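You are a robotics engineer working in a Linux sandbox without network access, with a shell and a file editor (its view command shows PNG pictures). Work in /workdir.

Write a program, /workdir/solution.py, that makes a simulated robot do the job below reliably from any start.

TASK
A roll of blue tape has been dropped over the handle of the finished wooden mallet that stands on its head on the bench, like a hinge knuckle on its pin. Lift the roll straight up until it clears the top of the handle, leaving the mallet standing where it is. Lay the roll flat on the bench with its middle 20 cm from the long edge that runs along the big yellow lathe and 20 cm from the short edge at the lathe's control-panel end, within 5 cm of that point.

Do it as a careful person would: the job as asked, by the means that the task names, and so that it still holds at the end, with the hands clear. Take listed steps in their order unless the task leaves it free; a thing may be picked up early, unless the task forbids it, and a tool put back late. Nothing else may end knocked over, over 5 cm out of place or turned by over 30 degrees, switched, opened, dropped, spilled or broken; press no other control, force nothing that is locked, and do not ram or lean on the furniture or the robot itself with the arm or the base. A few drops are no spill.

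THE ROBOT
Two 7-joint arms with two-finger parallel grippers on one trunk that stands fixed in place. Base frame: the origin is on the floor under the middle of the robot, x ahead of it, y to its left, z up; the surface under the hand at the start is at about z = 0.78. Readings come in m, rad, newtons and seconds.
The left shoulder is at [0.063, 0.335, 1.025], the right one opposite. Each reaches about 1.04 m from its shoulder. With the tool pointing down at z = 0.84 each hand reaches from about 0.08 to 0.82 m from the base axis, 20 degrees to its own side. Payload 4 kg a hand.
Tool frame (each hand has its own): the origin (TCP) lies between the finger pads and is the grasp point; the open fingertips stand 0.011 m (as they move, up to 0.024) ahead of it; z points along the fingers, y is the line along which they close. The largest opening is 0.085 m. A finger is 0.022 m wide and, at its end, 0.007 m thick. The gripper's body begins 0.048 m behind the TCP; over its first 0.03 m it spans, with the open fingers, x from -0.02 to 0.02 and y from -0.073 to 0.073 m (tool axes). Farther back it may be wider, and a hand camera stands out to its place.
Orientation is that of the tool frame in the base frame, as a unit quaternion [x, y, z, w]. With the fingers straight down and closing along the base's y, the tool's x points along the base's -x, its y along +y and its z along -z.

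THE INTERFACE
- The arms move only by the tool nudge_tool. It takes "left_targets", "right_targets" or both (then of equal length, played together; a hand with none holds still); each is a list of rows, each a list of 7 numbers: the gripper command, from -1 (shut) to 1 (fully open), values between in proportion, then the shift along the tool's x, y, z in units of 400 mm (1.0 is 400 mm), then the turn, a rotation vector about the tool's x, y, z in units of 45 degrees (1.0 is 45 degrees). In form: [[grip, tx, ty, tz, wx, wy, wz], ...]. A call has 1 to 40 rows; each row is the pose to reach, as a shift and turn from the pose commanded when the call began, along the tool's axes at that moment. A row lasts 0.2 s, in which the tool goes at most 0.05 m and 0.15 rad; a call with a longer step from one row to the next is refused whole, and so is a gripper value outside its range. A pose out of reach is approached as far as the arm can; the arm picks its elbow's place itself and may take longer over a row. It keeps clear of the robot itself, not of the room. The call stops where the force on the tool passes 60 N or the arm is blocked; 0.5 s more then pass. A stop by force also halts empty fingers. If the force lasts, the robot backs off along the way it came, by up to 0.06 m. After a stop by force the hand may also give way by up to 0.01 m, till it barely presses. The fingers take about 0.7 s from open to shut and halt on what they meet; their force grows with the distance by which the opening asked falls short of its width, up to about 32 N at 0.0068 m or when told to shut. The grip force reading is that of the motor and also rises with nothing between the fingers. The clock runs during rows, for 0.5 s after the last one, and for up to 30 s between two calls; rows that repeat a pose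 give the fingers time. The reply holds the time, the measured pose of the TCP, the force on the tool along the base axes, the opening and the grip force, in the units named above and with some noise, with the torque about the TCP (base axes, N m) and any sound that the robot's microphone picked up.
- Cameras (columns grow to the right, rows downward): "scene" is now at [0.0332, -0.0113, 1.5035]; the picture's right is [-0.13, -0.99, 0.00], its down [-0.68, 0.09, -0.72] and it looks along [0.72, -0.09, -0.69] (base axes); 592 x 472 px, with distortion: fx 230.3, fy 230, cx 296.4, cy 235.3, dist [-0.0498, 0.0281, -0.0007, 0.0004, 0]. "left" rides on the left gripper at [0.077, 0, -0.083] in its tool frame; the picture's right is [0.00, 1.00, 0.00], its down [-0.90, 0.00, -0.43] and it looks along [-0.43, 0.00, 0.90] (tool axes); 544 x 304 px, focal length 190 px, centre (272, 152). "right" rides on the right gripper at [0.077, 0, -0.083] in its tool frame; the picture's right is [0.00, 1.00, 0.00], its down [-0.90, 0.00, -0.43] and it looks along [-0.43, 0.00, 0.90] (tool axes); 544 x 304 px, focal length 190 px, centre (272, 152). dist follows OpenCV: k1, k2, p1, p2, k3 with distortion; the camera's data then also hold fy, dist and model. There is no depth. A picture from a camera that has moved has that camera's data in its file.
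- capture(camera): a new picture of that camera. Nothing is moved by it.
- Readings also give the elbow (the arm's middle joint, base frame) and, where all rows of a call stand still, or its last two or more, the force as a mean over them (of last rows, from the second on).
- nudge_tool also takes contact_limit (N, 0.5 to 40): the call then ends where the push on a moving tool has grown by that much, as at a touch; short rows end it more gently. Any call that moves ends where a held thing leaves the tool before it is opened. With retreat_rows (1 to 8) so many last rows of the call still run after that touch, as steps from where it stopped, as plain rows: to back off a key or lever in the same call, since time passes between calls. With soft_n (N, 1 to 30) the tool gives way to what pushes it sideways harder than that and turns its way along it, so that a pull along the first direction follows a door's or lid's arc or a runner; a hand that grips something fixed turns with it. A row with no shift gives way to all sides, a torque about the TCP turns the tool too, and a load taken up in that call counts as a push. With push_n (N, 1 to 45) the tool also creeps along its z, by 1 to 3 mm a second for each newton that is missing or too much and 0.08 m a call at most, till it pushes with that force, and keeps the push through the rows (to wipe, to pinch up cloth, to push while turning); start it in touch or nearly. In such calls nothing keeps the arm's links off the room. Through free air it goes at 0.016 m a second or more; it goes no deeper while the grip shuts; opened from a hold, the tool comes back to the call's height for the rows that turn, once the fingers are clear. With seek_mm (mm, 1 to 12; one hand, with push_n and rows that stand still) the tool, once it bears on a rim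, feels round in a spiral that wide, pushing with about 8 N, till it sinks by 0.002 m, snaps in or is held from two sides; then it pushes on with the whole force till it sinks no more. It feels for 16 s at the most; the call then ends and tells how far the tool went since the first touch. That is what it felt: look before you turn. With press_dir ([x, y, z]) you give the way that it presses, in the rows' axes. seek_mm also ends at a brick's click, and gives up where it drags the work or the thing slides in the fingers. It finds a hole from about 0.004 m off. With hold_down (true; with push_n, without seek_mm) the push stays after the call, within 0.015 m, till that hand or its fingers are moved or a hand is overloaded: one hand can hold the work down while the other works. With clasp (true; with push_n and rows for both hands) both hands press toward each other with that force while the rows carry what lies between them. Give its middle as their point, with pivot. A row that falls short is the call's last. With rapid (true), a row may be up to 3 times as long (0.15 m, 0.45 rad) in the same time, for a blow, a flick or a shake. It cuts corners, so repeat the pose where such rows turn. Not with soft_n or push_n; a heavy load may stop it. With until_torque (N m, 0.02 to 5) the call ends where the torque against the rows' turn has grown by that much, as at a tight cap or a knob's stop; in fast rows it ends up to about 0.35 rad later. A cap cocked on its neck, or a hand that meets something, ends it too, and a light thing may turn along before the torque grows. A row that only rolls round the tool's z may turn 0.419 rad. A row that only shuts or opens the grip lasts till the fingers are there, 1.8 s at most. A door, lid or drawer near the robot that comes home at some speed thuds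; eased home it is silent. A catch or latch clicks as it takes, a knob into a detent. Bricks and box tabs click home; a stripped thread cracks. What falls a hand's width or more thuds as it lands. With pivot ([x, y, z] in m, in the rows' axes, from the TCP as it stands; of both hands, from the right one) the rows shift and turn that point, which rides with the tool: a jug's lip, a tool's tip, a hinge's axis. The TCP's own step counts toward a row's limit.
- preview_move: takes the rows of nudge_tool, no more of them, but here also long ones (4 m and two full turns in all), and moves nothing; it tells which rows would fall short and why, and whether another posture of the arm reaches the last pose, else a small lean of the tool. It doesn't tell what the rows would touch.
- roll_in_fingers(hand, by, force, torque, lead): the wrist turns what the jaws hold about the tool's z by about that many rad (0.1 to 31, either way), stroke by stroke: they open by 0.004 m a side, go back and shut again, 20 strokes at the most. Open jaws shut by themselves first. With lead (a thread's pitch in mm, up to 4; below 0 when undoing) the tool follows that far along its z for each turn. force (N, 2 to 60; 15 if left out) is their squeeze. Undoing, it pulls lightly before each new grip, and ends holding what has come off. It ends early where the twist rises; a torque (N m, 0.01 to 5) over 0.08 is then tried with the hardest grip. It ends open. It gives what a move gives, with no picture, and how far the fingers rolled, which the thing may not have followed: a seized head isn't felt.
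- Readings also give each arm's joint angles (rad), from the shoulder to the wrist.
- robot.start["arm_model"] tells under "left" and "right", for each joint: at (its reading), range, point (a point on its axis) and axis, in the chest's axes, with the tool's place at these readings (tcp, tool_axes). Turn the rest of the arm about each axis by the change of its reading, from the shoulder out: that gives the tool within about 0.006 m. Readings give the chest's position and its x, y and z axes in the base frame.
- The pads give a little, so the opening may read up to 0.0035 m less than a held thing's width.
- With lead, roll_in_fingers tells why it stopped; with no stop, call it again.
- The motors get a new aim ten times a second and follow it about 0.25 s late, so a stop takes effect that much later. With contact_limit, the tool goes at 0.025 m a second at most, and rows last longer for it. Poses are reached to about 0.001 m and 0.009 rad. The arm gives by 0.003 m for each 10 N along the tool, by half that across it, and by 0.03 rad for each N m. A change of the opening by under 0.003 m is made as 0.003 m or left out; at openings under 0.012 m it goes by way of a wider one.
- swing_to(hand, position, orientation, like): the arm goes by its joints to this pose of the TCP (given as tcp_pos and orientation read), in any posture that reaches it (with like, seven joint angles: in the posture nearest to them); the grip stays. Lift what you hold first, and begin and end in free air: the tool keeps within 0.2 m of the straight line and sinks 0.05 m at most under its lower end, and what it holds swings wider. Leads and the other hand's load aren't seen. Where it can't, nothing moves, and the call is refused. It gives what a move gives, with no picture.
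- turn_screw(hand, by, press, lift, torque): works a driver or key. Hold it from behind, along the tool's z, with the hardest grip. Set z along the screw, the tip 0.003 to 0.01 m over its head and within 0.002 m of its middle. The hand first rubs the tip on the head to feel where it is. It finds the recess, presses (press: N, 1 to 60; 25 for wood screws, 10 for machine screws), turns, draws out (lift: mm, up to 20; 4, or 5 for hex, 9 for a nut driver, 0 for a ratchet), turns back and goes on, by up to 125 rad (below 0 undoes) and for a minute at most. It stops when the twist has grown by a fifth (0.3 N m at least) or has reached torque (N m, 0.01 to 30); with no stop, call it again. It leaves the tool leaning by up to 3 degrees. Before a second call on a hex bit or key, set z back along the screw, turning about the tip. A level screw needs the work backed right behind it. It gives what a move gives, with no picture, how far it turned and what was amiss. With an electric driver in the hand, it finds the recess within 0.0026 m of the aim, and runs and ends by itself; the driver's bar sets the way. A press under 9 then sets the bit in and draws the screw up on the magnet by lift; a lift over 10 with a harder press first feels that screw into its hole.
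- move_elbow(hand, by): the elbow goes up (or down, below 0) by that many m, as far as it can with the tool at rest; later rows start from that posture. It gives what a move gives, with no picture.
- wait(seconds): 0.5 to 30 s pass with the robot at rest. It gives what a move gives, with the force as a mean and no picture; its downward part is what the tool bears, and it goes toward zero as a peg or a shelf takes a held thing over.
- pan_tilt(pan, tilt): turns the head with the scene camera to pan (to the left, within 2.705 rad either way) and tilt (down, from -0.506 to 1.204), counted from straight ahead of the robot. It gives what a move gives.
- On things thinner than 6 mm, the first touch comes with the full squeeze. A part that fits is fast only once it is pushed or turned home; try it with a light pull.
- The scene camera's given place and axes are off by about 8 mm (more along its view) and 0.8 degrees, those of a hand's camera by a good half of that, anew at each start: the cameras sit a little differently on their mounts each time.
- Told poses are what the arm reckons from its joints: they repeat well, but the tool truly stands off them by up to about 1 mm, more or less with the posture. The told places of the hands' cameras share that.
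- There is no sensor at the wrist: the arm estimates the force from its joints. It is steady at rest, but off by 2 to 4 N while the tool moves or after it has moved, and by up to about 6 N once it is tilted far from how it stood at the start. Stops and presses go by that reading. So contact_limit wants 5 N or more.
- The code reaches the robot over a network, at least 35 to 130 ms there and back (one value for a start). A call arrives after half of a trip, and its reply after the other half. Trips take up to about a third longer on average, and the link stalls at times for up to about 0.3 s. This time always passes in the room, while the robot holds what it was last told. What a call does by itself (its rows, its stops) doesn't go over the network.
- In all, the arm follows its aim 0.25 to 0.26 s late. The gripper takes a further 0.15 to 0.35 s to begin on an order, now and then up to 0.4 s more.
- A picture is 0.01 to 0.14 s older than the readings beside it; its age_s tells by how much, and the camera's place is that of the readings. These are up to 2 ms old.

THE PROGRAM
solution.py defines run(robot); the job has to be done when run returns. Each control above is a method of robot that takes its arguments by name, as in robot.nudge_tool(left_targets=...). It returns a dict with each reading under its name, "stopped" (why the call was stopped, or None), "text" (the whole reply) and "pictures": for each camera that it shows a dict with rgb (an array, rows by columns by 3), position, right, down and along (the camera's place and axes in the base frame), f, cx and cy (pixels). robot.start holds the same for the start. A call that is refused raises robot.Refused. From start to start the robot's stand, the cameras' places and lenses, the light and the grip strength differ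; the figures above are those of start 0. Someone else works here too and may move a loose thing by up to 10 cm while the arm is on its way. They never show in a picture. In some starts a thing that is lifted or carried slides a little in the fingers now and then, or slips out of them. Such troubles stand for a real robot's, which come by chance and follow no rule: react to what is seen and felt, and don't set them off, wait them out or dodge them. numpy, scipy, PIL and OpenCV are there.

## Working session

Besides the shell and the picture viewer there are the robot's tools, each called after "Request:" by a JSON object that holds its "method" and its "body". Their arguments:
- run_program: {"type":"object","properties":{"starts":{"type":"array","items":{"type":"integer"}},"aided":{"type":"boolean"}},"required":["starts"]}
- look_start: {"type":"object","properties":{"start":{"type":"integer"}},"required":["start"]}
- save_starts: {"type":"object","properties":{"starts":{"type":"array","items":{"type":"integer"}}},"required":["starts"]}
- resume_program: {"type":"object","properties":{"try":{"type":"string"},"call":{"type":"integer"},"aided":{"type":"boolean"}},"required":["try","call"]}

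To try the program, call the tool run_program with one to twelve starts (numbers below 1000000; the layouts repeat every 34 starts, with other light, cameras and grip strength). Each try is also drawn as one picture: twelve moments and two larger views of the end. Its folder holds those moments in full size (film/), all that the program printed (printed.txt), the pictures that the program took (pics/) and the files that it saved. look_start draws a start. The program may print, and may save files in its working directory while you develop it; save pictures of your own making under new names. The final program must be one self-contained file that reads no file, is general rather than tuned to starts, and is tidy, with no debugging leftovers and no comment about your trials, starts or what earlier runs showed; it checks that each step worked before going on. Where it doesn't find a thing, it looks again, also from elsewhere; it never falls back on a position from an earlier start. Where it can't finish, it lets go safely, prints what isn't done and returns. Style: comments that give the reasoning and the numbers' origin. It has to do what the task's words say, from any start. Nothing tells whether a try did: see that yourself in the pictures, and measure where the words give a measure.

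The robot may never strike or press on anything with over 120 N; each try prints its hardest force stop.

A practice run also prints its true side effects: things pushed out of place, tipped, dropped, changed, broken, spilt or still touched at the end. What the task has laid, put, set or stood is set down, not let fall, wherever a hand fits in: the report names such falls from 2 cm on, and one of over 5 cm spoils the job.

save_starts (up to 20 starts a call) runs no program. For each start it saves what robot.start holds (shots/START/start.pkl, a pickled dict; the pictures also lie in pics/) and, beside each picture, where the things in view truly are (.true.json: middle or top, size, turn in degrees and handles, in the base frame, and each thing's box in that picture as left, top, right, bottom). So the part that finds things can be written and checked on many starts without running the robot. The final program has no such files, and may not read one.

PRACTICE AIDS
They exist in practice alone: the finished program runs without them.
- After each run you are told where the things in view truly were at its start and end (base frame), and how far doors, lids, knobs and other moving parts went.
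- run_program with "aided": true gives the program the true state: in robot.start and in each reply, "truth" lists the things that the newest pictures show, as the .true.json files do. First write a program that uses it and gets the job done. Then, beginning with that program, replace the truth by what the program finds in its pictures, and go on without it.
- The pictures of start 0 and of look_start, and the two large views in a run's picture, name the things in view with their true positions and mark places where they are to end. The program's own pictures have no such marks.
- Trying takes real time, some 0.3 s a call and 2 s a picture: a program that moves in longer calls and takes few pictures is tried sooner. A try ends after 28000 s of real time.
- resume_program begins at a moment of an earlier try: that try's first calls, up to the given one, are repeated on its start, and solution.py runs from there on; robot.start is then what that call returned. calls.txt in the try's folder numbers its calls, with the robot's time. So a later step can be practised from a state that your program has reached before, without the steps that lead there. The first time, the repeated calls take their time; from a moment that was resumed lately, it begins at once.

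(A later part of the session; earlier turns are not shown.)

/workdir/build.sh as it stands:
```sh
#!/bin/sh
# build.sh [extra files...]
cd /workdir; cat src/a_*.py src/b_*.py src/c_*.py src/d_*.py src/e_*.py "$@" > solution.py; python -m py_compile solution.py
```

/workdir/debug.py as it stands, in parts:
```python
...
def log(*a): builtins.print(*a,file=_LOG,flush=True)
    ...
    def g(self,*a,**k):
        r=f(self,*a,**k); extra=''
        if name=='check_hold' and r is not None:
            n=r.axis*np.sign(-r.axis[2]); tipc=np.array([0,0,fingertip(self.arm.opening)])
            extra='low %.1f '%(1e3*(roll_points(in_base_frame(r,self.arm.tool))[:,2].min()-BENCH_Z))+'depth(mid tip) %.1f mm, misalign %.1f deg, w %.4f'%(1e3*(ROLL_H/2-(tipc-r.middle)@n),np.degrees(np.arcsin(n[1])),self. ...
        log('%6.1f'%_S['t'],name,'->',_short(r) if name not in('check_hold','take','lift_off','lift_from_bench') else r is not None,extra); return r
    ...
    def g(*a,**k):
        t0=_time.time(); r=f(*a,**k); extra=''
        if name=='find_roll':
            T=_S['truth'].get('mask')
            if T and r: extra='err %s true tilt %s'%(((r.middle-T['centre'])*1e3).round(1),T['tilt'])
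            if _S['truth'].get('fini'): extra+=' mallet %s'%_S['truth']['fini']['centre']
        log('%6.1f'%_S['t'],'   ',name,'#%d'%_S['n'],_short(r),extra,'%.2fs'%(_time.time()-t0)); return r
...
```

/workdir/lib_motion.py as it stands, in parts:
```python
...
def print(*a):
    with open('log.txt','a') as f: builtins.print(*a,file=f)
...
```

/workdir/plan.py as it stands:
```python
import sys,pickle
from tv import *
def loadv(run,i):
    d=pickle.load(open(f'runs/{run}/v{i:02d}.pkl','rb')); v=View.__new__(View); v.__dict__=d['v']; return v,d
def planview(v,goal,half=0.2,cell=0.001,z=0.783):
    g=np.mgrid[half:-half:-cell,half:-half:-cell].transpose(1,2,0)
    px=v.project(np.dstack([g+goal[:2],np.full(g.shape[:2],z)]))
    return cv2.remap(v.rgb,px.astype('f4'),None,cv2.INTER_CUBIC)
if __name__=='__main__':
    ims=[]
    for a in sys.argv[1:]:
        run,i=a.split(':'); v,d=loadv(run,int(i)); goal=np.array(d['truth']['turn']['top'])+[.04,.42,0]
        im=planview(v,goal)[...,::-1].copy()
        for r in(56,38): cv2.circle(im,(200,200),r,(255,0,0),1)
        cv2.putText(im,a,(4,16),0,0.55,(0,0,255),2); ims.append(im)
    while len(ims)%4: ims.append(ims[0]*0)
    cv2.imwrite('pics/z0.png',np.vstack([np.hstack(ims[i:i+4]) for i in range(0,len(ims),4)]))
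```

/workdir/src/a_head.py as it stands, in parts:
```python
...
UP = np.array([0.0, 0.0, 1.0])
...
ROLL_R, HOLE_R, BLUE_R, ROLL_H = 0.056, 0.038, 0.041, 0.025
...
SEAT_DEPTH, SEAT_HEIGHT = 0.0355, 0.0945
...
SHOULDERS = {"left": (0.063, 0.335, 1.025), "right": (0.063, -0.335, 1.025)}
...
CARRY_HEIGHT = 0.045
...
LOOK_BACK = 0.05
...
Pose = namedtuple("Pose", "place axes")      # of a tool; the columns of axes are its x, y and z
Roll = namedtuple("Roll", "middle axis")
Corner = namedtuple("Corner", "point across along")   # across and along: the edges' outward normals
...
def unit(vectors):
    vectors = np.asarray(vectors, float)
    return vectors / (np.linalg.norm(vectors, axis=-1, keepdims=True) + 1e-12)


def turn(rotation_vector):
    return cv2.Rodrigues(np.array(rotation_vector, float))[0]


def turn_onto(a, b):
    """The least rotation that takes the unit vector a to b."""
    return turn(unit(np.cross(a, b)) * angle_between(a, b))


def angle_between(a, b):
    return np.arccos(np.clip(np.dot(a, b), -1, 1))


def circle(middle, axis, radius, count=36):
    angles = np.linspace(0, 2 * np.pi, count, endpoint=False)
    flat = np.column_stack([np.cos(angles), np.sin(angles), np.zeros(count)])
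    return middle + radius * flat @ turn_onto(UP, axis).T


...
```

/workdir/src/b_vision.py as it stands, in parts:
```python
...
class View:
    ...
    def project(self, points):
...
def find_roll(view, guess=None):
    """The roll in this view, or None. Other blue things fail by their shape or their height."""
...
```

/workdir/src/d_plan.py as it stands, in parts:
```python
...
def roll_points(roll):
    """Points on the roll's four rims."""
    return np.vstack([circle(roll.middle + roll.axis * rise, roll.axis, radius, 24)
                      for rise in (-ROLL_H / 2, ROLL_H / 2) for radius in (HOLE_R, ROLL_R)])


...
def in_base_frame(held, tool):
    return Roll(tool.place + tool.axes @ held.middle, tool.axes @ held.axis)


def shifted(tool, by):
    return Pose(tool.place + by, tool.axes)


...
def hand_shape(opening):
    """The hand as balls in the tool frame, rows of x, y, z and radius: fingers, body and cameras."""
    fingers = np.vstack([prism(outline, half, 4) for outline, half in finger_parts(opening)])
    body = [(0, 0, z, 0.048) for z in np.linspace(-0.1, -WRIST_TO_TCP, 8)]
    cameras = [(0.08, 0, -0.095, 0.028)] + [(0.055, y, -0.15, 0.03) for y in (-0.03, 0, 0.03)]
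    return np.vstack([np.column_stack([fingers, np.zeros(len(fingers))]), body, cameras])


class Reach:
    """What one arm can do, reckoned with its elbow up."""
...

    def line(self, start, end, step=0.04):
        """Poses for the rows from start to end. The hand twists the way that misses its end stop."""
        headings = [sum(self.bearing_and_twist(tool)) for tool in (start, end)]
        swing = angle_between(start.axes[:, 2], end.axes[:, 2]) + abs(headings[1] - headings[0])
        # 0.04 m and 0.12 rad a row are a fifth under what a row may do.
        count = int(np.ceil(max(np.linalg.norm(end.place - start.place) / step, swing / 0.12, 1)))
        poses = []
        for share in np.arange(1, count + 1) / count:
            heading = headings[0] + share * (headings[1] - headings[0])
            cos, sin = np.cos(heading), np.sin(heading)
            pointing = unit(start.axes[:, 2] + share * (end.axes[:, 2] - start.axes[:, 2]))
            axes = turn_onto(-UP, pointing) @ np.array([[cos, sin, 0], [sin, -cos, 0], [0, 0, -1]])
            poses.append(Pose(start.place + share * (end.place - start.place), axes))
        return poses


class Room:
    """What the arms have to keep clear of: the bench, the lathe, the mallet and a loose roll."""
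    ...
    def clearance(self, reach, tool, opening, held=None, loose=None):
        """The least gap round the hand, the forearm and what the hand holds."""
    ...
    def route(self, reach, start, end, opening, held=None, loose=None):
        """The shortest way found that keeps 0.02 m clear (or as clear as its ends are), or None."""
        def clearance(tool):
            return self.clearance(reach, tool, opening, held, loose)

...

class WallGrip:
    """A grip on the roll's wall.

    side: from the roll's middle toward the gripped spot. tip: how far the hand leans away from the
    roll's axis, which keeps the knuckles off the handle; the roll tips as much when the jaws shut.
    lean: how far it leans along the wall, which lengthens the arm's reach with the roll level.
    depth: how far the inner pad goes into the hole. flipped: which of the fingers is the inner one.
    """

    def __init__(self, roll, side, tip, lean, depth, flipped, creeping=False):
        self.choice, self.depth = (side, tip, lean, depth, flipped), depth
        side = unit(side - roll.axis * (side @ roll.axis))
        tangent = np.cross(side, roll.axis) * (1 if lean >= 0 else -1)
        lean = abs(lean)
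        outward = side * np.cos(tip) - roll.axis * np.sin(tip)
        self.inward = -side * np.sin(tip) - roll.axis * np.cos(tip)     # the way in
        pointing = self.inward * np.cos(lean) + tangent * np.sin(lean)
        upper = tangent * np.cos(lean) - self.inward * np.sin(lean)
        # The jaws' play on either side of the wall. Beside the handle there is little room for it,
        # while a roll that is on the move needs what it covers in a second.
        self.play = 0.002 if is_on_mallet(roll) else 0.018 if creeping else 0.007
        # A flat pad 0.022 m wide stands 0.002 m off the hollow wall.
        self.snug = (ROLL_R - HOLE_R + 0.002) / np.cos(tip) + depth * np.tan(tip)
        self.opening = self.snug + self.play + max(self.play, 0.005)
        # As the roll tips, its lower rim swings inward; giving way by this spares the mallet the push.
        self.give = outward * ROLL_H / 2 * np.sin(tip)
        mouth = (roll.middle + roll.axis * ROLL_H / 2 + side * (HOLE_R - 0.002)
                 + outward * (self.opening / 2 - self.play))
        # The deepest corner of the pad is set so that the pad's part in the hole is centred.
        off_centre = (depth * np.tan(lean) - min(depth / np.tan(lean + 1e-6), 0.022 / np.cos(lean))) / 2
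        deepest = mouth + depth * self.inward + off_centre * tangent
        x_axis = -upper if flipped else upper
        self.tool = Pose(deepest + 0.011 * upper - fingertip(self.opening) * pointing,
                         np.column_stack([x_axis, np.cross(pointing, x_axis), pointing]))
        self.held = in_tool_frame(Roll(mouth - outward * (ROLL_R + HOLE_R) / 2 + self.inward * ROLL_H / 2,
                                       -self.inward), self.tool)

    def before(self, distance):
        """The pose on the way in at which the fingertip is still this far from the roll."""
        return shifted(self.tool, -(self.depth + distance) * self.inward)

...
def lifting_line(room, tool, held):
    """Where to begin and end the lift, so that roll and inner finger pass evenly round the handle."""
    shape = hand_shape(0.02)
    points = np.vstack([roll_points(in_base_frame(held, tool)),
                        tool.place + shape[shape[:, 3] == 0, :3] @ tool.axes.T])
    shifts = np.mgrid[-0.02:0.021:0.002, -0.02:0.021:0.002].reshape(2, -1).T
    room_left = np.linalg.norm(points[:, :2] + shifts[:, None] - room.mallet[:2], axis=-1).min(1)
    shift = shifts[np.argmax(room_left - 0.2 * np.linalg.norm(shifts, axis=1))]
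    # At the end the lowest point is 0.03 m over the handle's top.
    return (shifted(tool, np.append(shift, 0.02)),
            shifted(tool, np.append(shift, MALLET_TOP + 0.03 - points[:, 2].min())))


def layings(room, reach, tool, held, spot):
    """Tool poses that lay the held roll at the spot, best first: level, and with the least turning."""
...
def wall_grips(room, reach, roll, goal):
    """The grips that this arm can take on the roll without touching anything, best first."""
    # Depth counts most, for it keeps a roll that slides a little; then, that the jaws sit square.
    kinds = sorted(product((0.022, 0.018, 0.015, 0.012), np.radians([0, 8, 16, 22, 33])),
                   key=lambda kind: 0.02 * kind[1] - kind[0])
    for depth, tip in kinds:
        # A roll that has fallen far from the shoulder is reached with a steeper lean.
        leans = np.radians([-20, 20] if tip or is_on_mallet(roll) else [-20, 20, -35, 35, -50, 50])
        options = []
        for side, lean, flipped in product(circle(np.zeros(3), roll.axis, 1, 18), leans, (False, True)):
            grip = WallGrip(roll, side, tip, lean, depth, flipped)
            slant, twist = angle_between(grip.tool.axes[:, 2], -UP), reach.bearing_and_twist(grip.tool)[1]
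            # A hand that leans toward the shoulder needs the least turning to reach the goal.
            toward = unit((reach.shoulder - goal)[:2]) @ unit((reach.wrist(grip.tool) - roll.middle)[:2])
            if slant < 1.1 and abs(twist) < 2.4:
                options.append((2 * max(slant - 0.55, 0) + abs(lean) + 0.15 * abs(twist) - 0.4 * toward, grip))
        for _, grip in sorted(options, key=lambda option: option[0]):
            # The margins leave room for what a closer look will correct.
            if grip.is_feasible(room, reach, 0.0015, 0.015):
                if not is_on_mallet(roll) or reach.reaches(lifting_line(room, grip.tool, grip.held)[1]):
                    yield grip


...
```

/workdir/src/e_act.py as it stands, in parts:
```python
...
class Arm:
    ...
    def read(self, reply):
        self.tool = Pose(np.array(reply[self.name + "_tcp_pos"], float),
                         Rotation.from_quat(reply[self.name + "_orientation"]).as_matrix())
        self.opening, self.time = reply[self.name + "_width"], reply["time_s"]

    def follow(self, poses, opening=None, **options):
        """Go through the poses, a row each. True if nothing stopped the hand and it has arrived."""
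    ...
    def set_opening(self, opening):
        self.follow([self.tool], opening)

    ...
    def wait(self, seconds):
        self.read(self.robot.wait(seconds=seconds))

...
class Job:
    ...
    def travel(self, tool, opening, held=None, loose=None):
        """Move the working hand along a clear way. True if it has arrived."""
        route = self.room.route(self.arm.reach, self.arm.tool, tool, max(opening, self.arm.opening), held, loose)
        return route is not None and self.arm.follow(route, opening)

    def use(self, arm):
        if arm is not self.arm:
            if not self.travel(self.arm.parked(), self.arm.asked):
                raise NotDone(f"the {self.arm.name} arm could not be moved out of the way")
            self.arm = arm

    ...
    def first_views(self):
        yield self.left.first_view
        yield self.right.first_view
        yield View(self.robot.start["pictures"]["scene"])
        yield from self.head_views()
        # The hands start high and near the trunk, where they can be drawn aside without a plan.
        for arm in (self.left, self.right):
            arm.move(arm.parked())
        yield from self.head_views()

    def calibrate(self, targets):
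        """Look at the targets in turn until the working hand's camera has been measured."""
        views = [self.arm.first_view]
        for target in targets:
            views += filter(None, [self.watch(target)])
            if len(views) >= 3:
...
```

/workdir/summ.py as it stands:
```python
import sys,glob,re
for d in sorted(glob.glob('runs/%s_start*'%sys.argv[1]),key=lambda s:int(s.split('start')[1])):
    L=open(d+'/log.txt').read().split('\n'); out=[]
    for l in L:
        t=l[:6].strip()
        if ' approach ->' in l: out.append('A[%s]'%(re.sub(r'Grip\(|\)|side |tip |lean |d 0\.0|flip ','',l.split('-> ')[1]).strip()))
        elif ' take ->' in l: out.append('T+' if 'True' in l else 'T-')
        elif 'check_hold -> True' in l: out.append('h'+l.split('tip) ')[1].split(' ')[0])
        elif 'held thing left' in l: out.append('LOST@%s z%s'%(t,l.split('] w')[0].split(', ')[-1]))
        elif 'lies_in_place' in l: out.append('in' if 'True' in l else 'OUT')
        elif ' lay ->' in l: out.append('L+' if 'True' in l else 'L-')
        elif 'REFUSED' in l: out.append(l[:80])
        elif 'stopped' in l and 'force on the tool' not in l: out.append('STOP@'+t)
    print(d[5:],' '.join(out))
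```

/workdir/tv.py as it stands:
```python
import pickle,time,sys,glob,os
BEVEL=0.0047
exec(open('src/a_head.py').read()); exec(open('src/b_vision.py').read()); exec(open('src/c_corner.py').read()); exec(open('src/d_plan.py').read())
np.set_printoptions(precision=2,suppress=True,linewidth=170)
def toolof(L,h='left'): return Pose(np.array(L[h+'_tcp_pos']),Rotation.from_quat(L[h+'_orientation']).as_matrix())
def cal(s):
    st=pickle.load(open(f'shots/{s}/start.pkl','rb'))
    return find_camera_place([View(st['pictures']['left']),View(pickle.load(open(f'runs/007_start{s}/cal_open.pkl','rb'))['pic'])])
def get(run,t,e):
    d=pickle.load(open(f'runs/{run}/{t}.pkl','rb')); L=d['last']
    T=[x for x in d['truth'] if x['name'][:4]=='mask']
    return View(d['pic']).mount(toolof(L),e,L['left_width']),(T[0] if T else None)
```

```bash
cd /workdir; python summ.py 014; for s in 13 14; do grep landings runs/014_start$s/log.txt; cut -c1-170 runs/014_start$s/log.txt | sed -n '/lift_off/,$p' | sed 's/j \[.*\]//; s/mallet.*//' | head -32; done
```

```text
014_start13 A[-140 22 -20 15 0] T+ h9.1 h9.2 h9.4 h9.5 h9.2 L+ in in in
014_start14 A[-140 22 -20 15 0] T+ h12.1 h12.7 h12.9 h13.1 h13.0 L+ in in in
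014_start15 A[-140 22 -20 15 0] T+ h10.2 h10.9 h11.8 h11.0 h11.2 L+ in in in
014_start17 A[-140 22 -20 15 0] T+ h11.0 h11.1 h10.9 h11.2 h10.9 L+ in in in
014_start19 A[-140 22 -20 15 0] T+ h10.7 h10.5 h10.9 h10.8 h10.5 L+ in in in
014_start22 A[-140 22 -20 15 0] T+ LOST@31.0 z1.0046 A[-140 22 -20 15 0] T+ h10.6 h10.5 h10.7 h10.8 h10.4 L+ in in in
landings [[48.0, 0.0], [48.0, 48.0], [48.0, 40.0], [48.0, 56.0], [48.0, 64.0], [56.0, 56.0], [48.0, 8.0], [48.0, 32.0]]
  33.3 lift_off -> True 
  36.9       move left 12 [0.7967, -0.0457, 0.8667] w 0.0195 F [0.3, 2.5, -1.3]  
  36.9     find_roll #8 Roll([ 0.8437 -0.0244  0.8473] tilt 8.1) err [-0.3 -0.4  0.3] true tilt 8 
  36.9 check_hold -> True low 47.0 depth(mid tip) 9.2 mm, misalign -6.0 deg, w 0.0195
  38.4       move left 3 [0.7951, -0.0447, 0.8334] w 0.0195 F [0.0, 1.6, 0.5]  
  40.0       move left 5 [0.7962, -0.0447, 0.8175] w 0.0195 F [-0.1, 1.6, 2.4]  
  40.0     find_roll #9 Roll([ 0.8431 -0.0234  0.7986] tilt 8.5) err [-0.9 -0.4 -1.4] true tilt 8 
  40.0 check_hold -> True low -2.0 depth(mid tip) 9.4 mm, misalign -5.9 deg, w 0.0195
  42.6       move left 9 [0.7471, -0.0449, 0.8177] w 0.0195 F [1.0, 0.2, 1.8]  
  42.6     find_roll #10 Roll([ 0.794  -0.0235  0.7986] tilt 8.2) err [-1.   0.5 -1.4] true tilt 8 
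  42.6 check_hold -> True low -1.7 depth(mid tip) 9.5 mm, misalign -6.0 deg, w 0.0195
  43.8       move left 2 [0.7499, -0.0436, 0.8168] w 0.0195 F [-0.5, -0.4, 4.6]  
  43.8     find_roll #11 Roll([ 0.794  -0.0236  0.7907] tilt 0.6) err [-1.   0.4 -2.3] true tilt 0 
  43.8 check_hold -> True low -2.4 depth(mid tip) 9.2 mm, misalign -5.7 deg, w 0.0195
  46.0       move left 1 [0.7491, -0.0432, 0.8168] w 0.0337 F [0.9, -0.9, -0.8]  
  47.6       move left 5 [0.7502, -0.0433, 0.8889] w 0.0337 F [1.6, 0.3, -0.4]  
  47.6 lay -> True 
  47.6     find_roll #12 Roll([ 0.7928 -0.0234  0.7906] tilt 1.3) err [-1.2 -0.4 -1.4] true tilt 0 
  47.6 locate -> Roll([ 0.7928 -0.0234  0.7906] tilt 0.0) 
  47.6 lies_in_place -> True 
  50.4     find_roll #13 Roll([ 0.7928 -0.0234  0.7906] tilt 1.3) err [-1.2 -0.4 -1.4] true tilt 0 
  50.4 locate -> Roll([ 0.7928 -0.0234  0.7906] tilt 0.0) 
  50.4 lies_in_place -> True 
  53.2     find_roll #14 Roll([ 0.7928 -0.0234  0.7907] tilt 1.2) err [-1.2 -0.4 -1.3] true tilt 0 
  53.2 locate -> Roll([ 0.7928 -0.0234  0.7907] tilt 0.0) 
  53.2 lies_in_place -> True 
  53.2 stays_in_place -> True 
  55.6       move left 8 [0.7304, 0.0094, 1.1279] w 0.0851 F [0.2, 1.1, -0.4]  
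landings [[48.0, 48.0], [48.0, 56.0], [48.0, 40.0], [48.0, 0.0], [48.0, 64.0], [48.0, 32.0], [56.0, 56.0], [40.0, 56.0]]
  31.8 lift_off -> True 
  35.4       move left 13 [0.7544, 0.0477, 0.8642] w 0.018 F [-1.0, 0.0, 0.5]  
  35.4     find_roll #8 Roll([0.7918 0.0747 0.8399] tilt 1.1) err [ 0.8  1.7 -3.1] true tilt 1 
  35.4 check_hold -> True low 46.3 depth(mid tip) 12.7 mm, misalign 0.7 deg, w 0.0180
  36.8       move left 3 [0.7513, 0.0475, 0.8306] w 0.018 F [-0.7, 1.2, -0.3]  
  38.7       move left 5 [0.7522, 0.0483, 0.8138] w 0.018 F [-0.6, 1.8, 1.9]  stopped in row 5 (left hand): the force on the tool ch
          short by [-0.      0.0002  0.0018] 0.004
  38.7     find_roll #9 Roll([0.7901 0.0752 0.7906] tilt 0.5) err [ 0.1  1.2 -3.4] true tilt 1 
  38.7 check_hold -> True low -2.4 depth(mid tip) 12.9 mm, misalign 0.9 deg, w 0.0180
  41.9       move left 12 [0.7041, -0.0001, 0.814] w 0.018 F [0.8, 0.9, -0.4]  
  41.9     find_roll #10 Roll([0.7418 0.0268 0.7912] tilt 0.8) err [-0.2  0.8 -2.8] true tilt 1 
  41.9 check_hold -> True low -2.1 depth(mid tip) 13.1 mm, misalign 0.8 deg, w 0.0180
  42.9       move left 1 [0.7046, 0.0001, 0.8142] w 0.018 F [0.0, 0.5, 2.9]  
  42.9     find_roll #11 Roll([0.7425 0.027  0.7912] tilt 0.2) err [-0.5  1.  -2.8] true tilt 2 
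  42.9 check_hold -> True low -1.5 depth(mid tip) 13.0 mm, misalign 0.8 deg, w 0.0180
  44.3       move left 1 [0.705, 0.0004, 0.8112] w 0.034 F [0.8, 1.2, -0.3]  
  46.1       move left 6 [0.7048, 0.0009, 0.8865] w 0.034 F [0.1, 2.2, -0.2]  
  46.1 lay -> True 
  46.1     find_roll #12 Roll([0.7434 0.0294 0.7896] tilt 1.9) err [-0.6  0.4 -3.4] true tilt 0 
  46.1 locate -> Roll([0.7434 0.0294 0.7896] tilt 0.0) 
  46.1 lies_in_place -> True 
  48.9     find_roll #13 Roll([0.7434 0.0295 0.7895] tilt 2.0) err [-0.6  0.5 -3.5] true tilt 0 
  48.9 locate -> Roll([0.7434 0.0295 0.7895] tilt 0.0) 
  48.9 lies_in_place -> True 
  51.7     find_roll #14 Roll([0.7434 0.0294 0.7894] tilt 1.9) err [-0.6  0.4 -3.6] true tilt 0 
  51.7 locate -> Roll([0.7434 0.0294 0.7894] tilt 0.0) 
  51.7 lies_in_place -> True 
  51.7 stays_in_place -> True 
  53.9       move left 7 [0.6778, 0.0566, 1.1289] w 0.0852 F [1.6, -0.4, -0.3]  
```

```bash
cd /workdir; cat > t11.py <<'E'
from plan import *
def unroll(v,r):
    ax=r.axis*np.sign((v.eye-r.middle)@r.axis); B=turn_onto(UP,ax)
    th=np.radians(np.arange(0,360,0.3)); rad=np.arange(0.064,0.050,-0.00025)
    P=r.middle+ax*ROLL_H/2+(np.stack([np.cos(th),np.sin(th),0*th],-1)@B.T)[None]*rad[:,None,None]
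    px=v.project(P); return cv2.remap(v.rgb,px.astype('f4'),None,cv2.INTER_CUBIC)
ims=[]
for a in sys.argv[1:]:
    run,i=a.split(':'); v,d=loadv(run,int(i)); r=find_roll(v); T=d['truth'].get('mask')
    im=unroll(v,r)[...,::-1].copy(); cv2.putText(im,'%s t%s turn %s'%(a,T['tilt'],T.get('turn',T.get('yaw'))),(4,12),0,0.4,(0,0,255),1); ims.append(im)
print(T)
cv2.imwrite('pics/z0.png',np.vstack(ims))
E
python t11.py 012_start12:6 012_start12:7 012_start12:10 012_start12:13 012_start12:14 012_start12:21 012_start12:33 014_start13:5 014_start13:8 014_start13:12 014_start15:8 014_start15:12 014_start14:12 014_start19:12 014_start17:12
```

```text
{'name': 'masking tape', 'centre': [0.798, -0.021, 0.797], 'size': [0.112, 0.112, 0.025], 'yaw': -108.0, 'tilt': 4, 'foot_top_z': [0.779, 0.815]}
```

View /workdir/pics/z0.png

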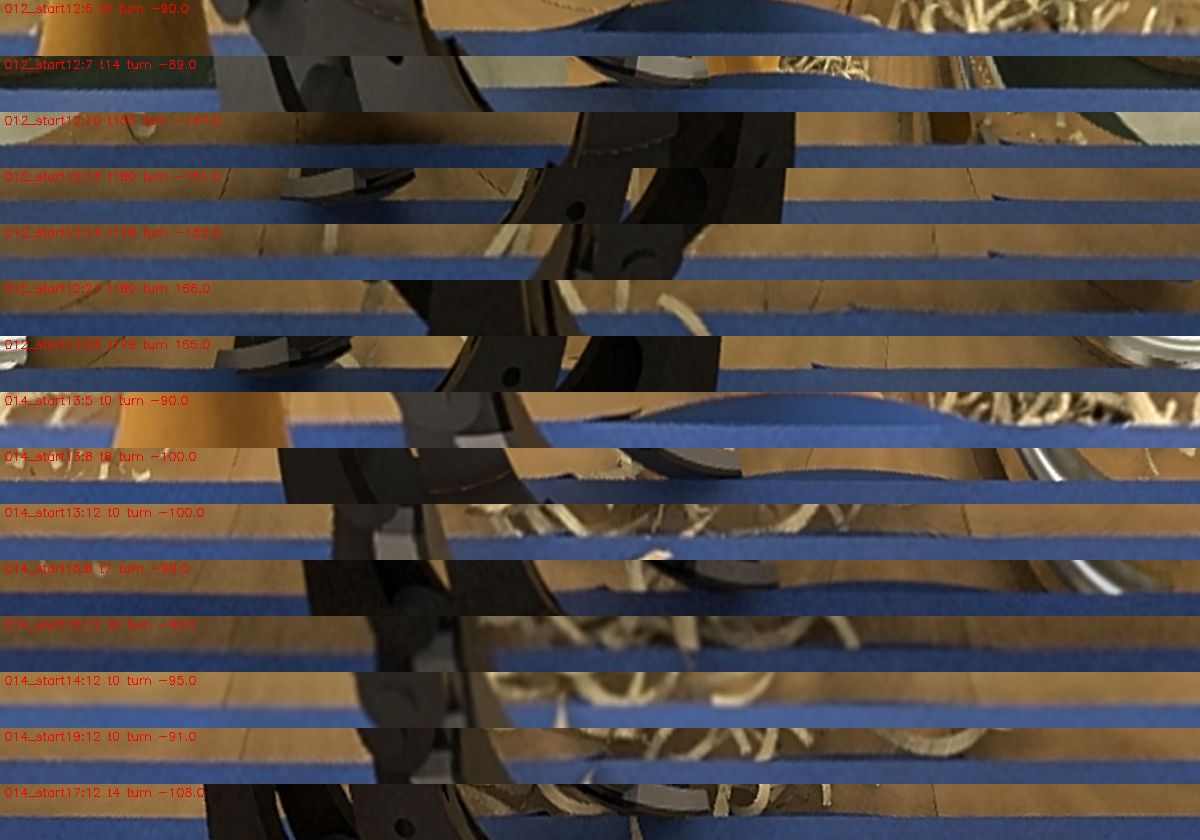

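```bash
cd /workdir; cat > t12.py <<'E'
from tv import *
mx,my=0.58,-0.07
goal=np.array([mx+0.22,my+0.045,0.78]); corner=Corner(goal+(0.2,0.2,0),np.array([1.,0,0]),np.array([0,1.,0])); room=Room(corner,np.array([mx,my,0.8745])); reach=Reach(SHOULDERS['left'])
def desc(g): return 'side %4.0f tip %2.0f lean %3.0f d %.3f flip %d'%(np.degrees(np.arctan2(g.choice[0][1],g.choice[0][0])),*np.degrees(g.choice[1:3]),*g.choice[3:])
def rm(g):
    low,_=lifting_line(room,g.tool,g.held); shape=hand_shape(0.02)
    P=np.vstack([roll_points(in_base_frame(g.held,low)),low.place+shape[shape[:,3]==0,:3]@low.axes.T])
    return np.linalg.norm(P[:,:2]-room.mallet[:2],axis=1).min()-0.02, np.linalg.norm((low.place-g.tool.place)[:2])
for tilt in (0,10,18,26):
  for az in (range(-180,180,45) if tilt else [0]):
    ax=turn(np.radians(tilt)*np.array([-np.sin(np.radians(az)),np.cos(np.radians(az)),0]))@UP
    r=Roll(room.mallet+SEAT_DEPTH*ax,ax); g=next(wall_grips(room,reach,r,goal),None)
    print(tilt,az,g and (desc(g),'final tilt %.0f'%np.degrees(angle_between(-g.inward,UP)),'room %.1f shift %.1f'%tuple(1e3*np.array(rm(g)))))
E
python t12.py
```

```text
0 0 ('side -140 tip 22 lean -20 d 0.015 flip 0', 'final tilt 22', 'room 6.4 shift 4.5')
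10 -180 ('side -140 tip  8 lean -20 d 0.015 flip 0', 'final tilt 17', 'room 5.8 shift 0.0')
10 -135 ('side -140 tip  8 lean -20 d 0.015 flip 0', 'final tilt 18', 'room 3.9 shift 2.8')
10 -90 ('side -140 tip 16 lean -20 d 0.015 flip 0', 'final tilt 24', 'room 3.4 shift 8.5')
10 -45 ('side -140 tip 33 lean -20 d 0.012 flip 0', 'final tilt 33', 'room 4.4 shift 8.2')
10 0 ('side   80 tip 22 lean  20 d 0.015 flip 0', 'final tilt 26', 'room 3.5 shift 8.9')
10 45 ('side   60 tip  8 lean  20 d 0.015 flip 0', 'final tilt 18', 'room 4.4 shift 8.9')
10 90 ('side   80 tip  8 lean  20 d 0.015 flip 0', 'final tilt 18', 'room 5.1 shift 0.0')
10 135 ('side -160 tip  0 lean -20 d 0.015 flip 0', 'final tilt 10', 'room 3.9 shift 4.5')
18 -180 ('side  -80 tip  0 lean -20 d 0.015 flip 1', 'final tilt 18', 'room 4.9 shift 10.0')
18 -135 ('side  179 tip  8 lean -20 d 0.015 flip 0', 'final tilt 24', 'room 2.0 shift 12.0')
18 -90 ('side -141 tip 16 lean -20 d 0.015 flip 0', 'final tilt 31', 'room 5.3 shift 16.1')
18 -45 ('side -140 tip 33 lean -20 d 0.012 flip 0', 'final tilt 36', 'room 3.5 shift 16.1')
18 0 ('side   80 tip 22 lean  20 d 0.015 flip 0', 'final tilt 30', 'room 3.9 shift 20.4')
18 45 ('side  140 tip  8 lean -20 d 0.015 flip 1', 'final tilt 19', 'room 5.0 shift 8.2')
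18 90 ('side  180 tip  8 lean -20 d 0.015 flip 0', 'final tilt 20', 'room 5.6 shift 8.9')
18 135 ('side -179 tip  8 lean  20 d 0.015 flip 1', 'final tilt 24', 'room 2.0 shift 12.0')
26 -180 ('side  117 tip  8 lean -20 d 0.015 flip 1', 'final tilt 31', 'room 0.8 shift 17.9')
26 -135 ('side  158 tip  8 lean -20 d 0.015 flip 0', 'final tilt 30', 'room 0.1 shift 20.4')
26 -90 ('side -162 tip 16 lean -20 d 0.015 flip 0', 'final tilt 35', 'room 1.7 shift 20.4')
26 -45 None
26 0 ('side   81 tip 33 lean  20 d 0.018 flip 0', 'final tilt 45', 'room -2.7 shift 21.5')
26 45 ('side  103 tip 16 lean  20 d 0.015 flip 0', 'final tilt 37', 'room 2.2 shift 19.8')
26 90 ('side  180 tip  0 lean -20 d 0.012 flip 0', 'final tilt 26', 'room 5.8 shift 15.2')
26 135 ('side -158 tip  8 lean  20 d 0.015 flip 1', 'final tilt 30', 'room 0.1 shift 20.4')
```

```bash
cd /workdir; python - <<'E'
def sub(p,a,b):
    s=open(p).read(); assert s.count(a)==1,(p,a,s.count(a)); open(p,'w').write(s.replace(a,b))
d='src/d_plan.py'; e='src/e_act.py'
sub(d,'''    shape = hand_shape(0.02)
    points = np.vstack([roll_points(in_base_frame(held, tool)),
''','''    roll, shape = in_base_frame(held, tool), hand_shape(0.02)
    # However the roll sat, it goes up leaning 22 degrees toward the hand: so the knuckles clear the
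    # handle's knob, and the hole is still 0.02 m wider than it.
    outward = unit(tool.axes[:, 1] * (1, 1, 0)) * -np.sign(held.middle[1])
    axes = turn_onto(roll.axis, unit(UP + np.tan(np.radians(22)) * outward)) @ tool.axes
    tool = Pose(np.append(room.mallet[:2], roll.middle[2]) - axes @ held.middle, axes)
    points = np.vstack([roll_points(in_base_frame(held, tool)),
''')
sub(d,'''    # Depth counts most, for it keeps a roll that slides a little; then, that the jaws sit square.
    kinds = sorted(product((0.022, 0.018, 0.015, 0.012), np.radians([0, 8, 16, 22, 33])),
                   key=lambda kind: 0.02 * kind[1] - kind[0])
    for depth, tip in kinds:
''','''    kinds = product((0.022, 0.018, 0.015, 0.012), np.radians([0, 8, 16, 22, 33]))
    for depth, tip in sorted(kinds, key=lambda kind: -grip_worth(*kind)):
''')
sub(d,'''class WallGrip:''','''def grip_worth(depth, tip):
    """Depth counts most, for it keeps a roll that slides a little; then, that the jaws sit square."""
    return depth - 0.02 * tip


class WallGrip:''')
sub(d,'''        self.choice, self.depth = (side, tip, lean, depth, flipped), depth
''','''        self.choice, self.depth, self.worth = (side, tip, lean, depth, flipped), depth, grip_worth(depth, tip)
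''')
sub(d,'''    def line(self, start, end, step=0.04):''','''    def line(self, start, end, step=0.047):''')
sub(d,'''        # 0.04 m and 0.12 rad a row are a fifth under what a row may do.
''','''        # A row may go 0.05 m and turn 0.15 rad; the turn is uneven along the way, hence its margin.
''')
sub(e,'''        for arm in (self.left, self.right):
            for grip in islice(wall_grips(self.room, arm.reach, roll, self.goal), 5):
                self.use(arm)
                if arm.camera_place is None:
                    self.calibrate([roll.middle] + list(circle(roll.middle, UP, 0.15, 4)))
                if self.travel(grip.before(LOOK_BACK), grip.opening, loose=roll):
                    return grip
        return None
''','''        choices = [(arm, grip) for arm in (self.left, self.right)
                   for grip in islice(wall_grips(self.room, arm.reach, roll, self.goal), 5)]
        # The left arm is the nearer one to the goal, so the right one needs a clearly better grip.
        for arm, grip in sorted(choices, key=lambda choice: 0.0045 * (choice[0] is self.right) - choice[1].worth):
            self.use(arm)
            if arm.camera_place is None:
                self.calibrate([roll.middle] + list(circle(roll.middle, UP, 0.15, 4)))
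            if self.travel(grip.before(LOOK_BACK), grip.opening, loose=roll):
                return grip
        return None
''')
E
cat > t12.py <<'E'
from tv import *
mx,my=map(float,sys.argv[1:3])
goal=np.array([mx+0.22,my+0.045,0.78]); corner=Corner(goal+(0.2,0.2,0),np.array([1.,0,0]),np.array([0,1.,0])); room=Room(corner,np.array([mx,my,0.8745]))
def desc(g): return 'side %4.0f tip %2.0f lean %3.0f d %.3f flip %d'%(np.degrees(np.arctan2(g.choice[0][1],g.choice[0][0])),*np.degrees(g.choice[1:3]),*g.choice[3:])
for tilt in (0,10,18,26):
  for az in (range(-180,180,45) if tilt else [0]):
    ax=turn(np.radians(tilt)*np.array([-np.sin(np.radians(az)),np.cos(np.radians(az)),0]))@UP
    r=Roll(room.mallet+SEAT_DEPTH*ax,ax)
    c=[(n,g) for n in('left','right') for g in islice(wall_grips(room,Reach(SHOULDERS[n]),r,goal),1)]
    if not c: print(tilt,az,None); continue
    n,g=min(c,key=lambda c:0.0045*(c[0]=='right')-c[1].worth); reach=Reach(SHOULDERS[n])
    low,high=lifting_line(room,g.tool,g.held)
    cl=[min(room.clearance(reach,p,0.02,h) for p in P) for P,h in((reach.line(g.tool,low,0.004),None),(reach.line(g.tool,low,0.004)[1:],g.held),(reach.line(low,high,0.01),g.held))]
    p=next(layings(room,reach,high,g.held,goal+(0.048,0.02,0)),None); rt=p and room.route(reach,high,shifted(p,CARRY_HEIGHT*UP),0.02,g.held)
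    print(tilt,az,n,desc(g),'clear',np.round(1e3*np.array(cl),1),'rows',rt and len(rt))
E
python t12.py 0.58 -0.07
```

```text
0 0 left side -140 tip 22 lean -20 d 0.015 flip 0 clear [6.7 1.8 6.5] rows 11
10 -180 left side -140 tip  8 lean -20 d 0.015 flip 0 clear [4.8 0.1 6.1] rows 11
10 -135 left side -140 tip  8 lean -20 d 0.015 flip 0 clear [4.8 0.  6.7] rows 11
10 -90 left side -140 tip 16 lean -20 d 0.015 flip 0 clear [2.9 0.  6.5] rows 11
10 -45 right side  -60 tip  8 lean -20 d 0.015 flip 0 clear [2.6 0.  5.7] rows 10
10 0 left side   40 tip 16 lean  20 d 0.015 flip 0 clear [5.3 0.  6.6] rows 19
10 45 left side   60 tip  8 lean  20 d 0.015 flip 0 clear [2.6 0.  5.7] rows 10
10 90 left side   80 tip  8 lean  20 d 0.015 flip 0 clear [4.7 0.  6.6] rows 9
10 135 left side -160 tip  0 lean -20 d 0.015 flip 0 clear [4.5 0.7 6.3] rows 11
18 -180 left side   80 tip  8 lean  20 d 0.015 flip 0 clear [4.7 0.  6.6] rows 9
18 -135 left side  179 tip  8 lean -20 d 0.015 flip 0 clear [1.9 0.  6.5] rows 9
18 -90 left side -141 tip 16 lean -20 d 0.015 flip 0 clear [4.1 0.  5.9] rows 11
18 -45 right side -140 tip  0 lean  20 d 0.015 flip 1 clear [3.7 0.  6.9] rows 12
18 0 left side   61 tip 16 lean  20 d 0.015 flip 0 clear [2.5 0.  5.7] rows 10
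18 45 left side  140 tip  0 lean -20 d 0.015 flip 1 clear [3.7 0.  6.9] rows 14
18 90 left side  180 tip  8 lean -20 d 0.015 flip 0 clear [4.2 0.  6.6] rows 10
18 135 left side -140 tip  8 lean -20 d 0.015 flip 0 clear [3.7 0.  6.4] rows 12
26 -180 left side  117 tip  8 lean -20 d 0.015 flip 1 clear [0.5 0.  5.7] rows 25
26 -135 left side  158 tip  8 lean -20 d 0.015 flip 0 clear [0.  0.  6.5] rows 12
26 -90 left side -162 tip 16 lean -20 d 0.015 flip 0 clear [1.  0.  6.7] rows 10
26 -45 right side -103 tip 16 lean -20 d 0.015 flip 0 clear [2.2 0.  6.1] rows 10
26 0 left side   81 tip 16 lean  20 d 0.015 flip 0 clear [0.  0.  6.1] rows 9
26 45 left side  103 tip 16 lean  20 d 0.015 flip 0 clear [2.2 0.  6.1] rows 10
26 90 left side  180 tip  0 lean -20 d 0.012 flip 0 clear [4.1 0.  7.1] rows 13
26 135 left side -121 tip  8 lean -20 d 0.015 flip 0 clear [3.4 0.  6.8] rows 16
```

```bash
cd /workdir; cat > t13.py <<'E'
from tv import *
for mx,my in((0.53,-0.07),(0.58,-0.07),(0.53,-0.02),(0.58,-0.02)):
    goal=np.array([mx+0.22,my+0.045,0.78]); corner=Corner(goal+(0.2,0.2,0),np.array([1.,0,0]),np.array([0,1.,0])); room=Room(corner,np.array([mx,my,0.8745])); reach=Reach(SHOULDERS['left'])
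    g=next(wall_grips(room,reach,Roll(np.array([mx,my,0.91]),UP),goal)); low,high=lifting_line(room,g.tool,g.held)
    t=time.time(); p=next(layings(room,reach,high,g.held,goal+(0.048,0.04,0)),None); t1=time.time(); rt=room.route(reach,high,shifted(p,CARRY_HEIGHT*UP),0.02,g.held); t2=time.time()
    print(mx,my,'%.2f %.2f'%(t1-t,t2-t1)); P=[high]+rt
    for a,b in zip(P,P[1:]): print('   ',(in_base_frame(g.held,b).middle-(mx,my,0.78))*1e3,'%.3f %.3f'%(np.linalg.norm(a.place-b.place),Rotation.from_matrix(a.axes.T@b.axes).magnitude()))
E
python t13.py | head -26
```

```text
0.53 -0.07 0.04 0.16
    [ 37.54  16.42 355.31] 0.045 0.000
    [ 79.08  28.84 367.12] 0.045 0.000
    [103.1   35.96 328.38] 0.044 0.047
    [127.    43.05 289.62] 0.044 0.048
    [150.78  50.1  250.85] 0.044 0.048
    [174.45  57.12 212.09] 0.044 0.048
    [198.    64.11 173.37] 0.044 0.048
    [221.44  71.09 134.68] 0.044 0.048
    [244.77  78.05  96.06] 0.044 0.048
    [268.   85.   57.5] 0.044 0.047
0.58 -0.07 0.03 0.18
    [ 21.28  11.86 347.18] 0.030 0.082
    [ 48.29  19.51 350.88] 0.030 0.082
    [ 75.02  26.96 354.66] 0.030 0.082
    [ 99.14  34.21 318.47] 0.044 0.000
    [123.27  41.47 282.29] 0.044 0.000
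    [147.39  48.72 246.1 ] 0.044 0.000
    [171.51  55.98 209.92] 0.044 0.000
    [195.63  63.23 173.73] 0.044 0.000
    [219.76  70.49 137.54] 0.044 0.000
    [243.88  77.74 101.36] 0.044 0.000
    [268.    85.    65.17] 0.044 0.000
0.53 -0.02 0.02 0.07
    [ 14.43   9.88 338.56] 0.022 0.095
    [ 34.48  15.46 333.62] 0.022 0.097
```

```bash
cd /workdir; cat > hook2.py <<'E'


import os
def hook(robot):
    s=int(os.getcwd().split('start')[-1])
    # (dx, dy from mallet, height of ring above bench, extra tilt deg) or 'handle'
    T={24:'handle',25:'handle',26:'top',27:(0.17,0.05,0.2,0),28:(0.33,-0.10,0.06,0),29:(0.15,-0.22,0.05,0),
       30:(-0.14,0.03,0.05,0),31:(0.02,0.125,0.05,0),32:(0.11,0.03,0.3,0),33:(0.05,-0.14,0.15,0),
       34:'handle',35:'handle',36:'top',37:(0.12,0.03,0.3,0),38:(0.2,0.06,0.13,0),39:(0.12,-0.32,0.06,0),40:(0.105,0.0,0.13,0),41:(0.0,0.12,0.12,0)}
    what=T[s]; done=[]
    lay,lift=Job.lay,Job.lift_off
    def lift2(self,held):
        if what=='handle' and not done:
            done.append(1); arm=self.arm; low,high=lifting_line(self.room,arm.tool,held)
            arm.follow(arm.reach.line(arm.tool,low,0.01)+arm.reach.line(low,shifted(low,(0.04+0.04*(s%3))*UP),0.03)); arm.set_opening(0.03); arm.wait(1); log('HOOK drop'); return None
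        return lift(self,held)
    def lay2(self,held):
        if what!='handle' and not done:
            done.append(1); arm=self.arm
            if what!='top':
                for p in islice(layings(self.room,arm.reach,arm.tool,held,self.room.mallet+(what[0],what[1],0)),6):
                    if self.travel(shifted(p,what[2]*UP),0,held): break
                else: log('HOOK unreachable')
            arm.set_opening(0.035); arm.wait(0.5); log('HOOK drop'); return False
        return lay(self,held)
    Job.lift_off,Job.lay=lift2,lay2
E
./build.sh debug.py hook2.py; sed -i "s/elif 'REFUSED' in l/elif 'HOOK' in l: out.append(l)\n        elif ' locate ->' in l and out and out[-1].startswith(('HOOK','L-','LOST')): out.append(l.split('-> ')[1])\n        elif 'REFUSED' in l/" summ.py
```

```text
(no output)
```

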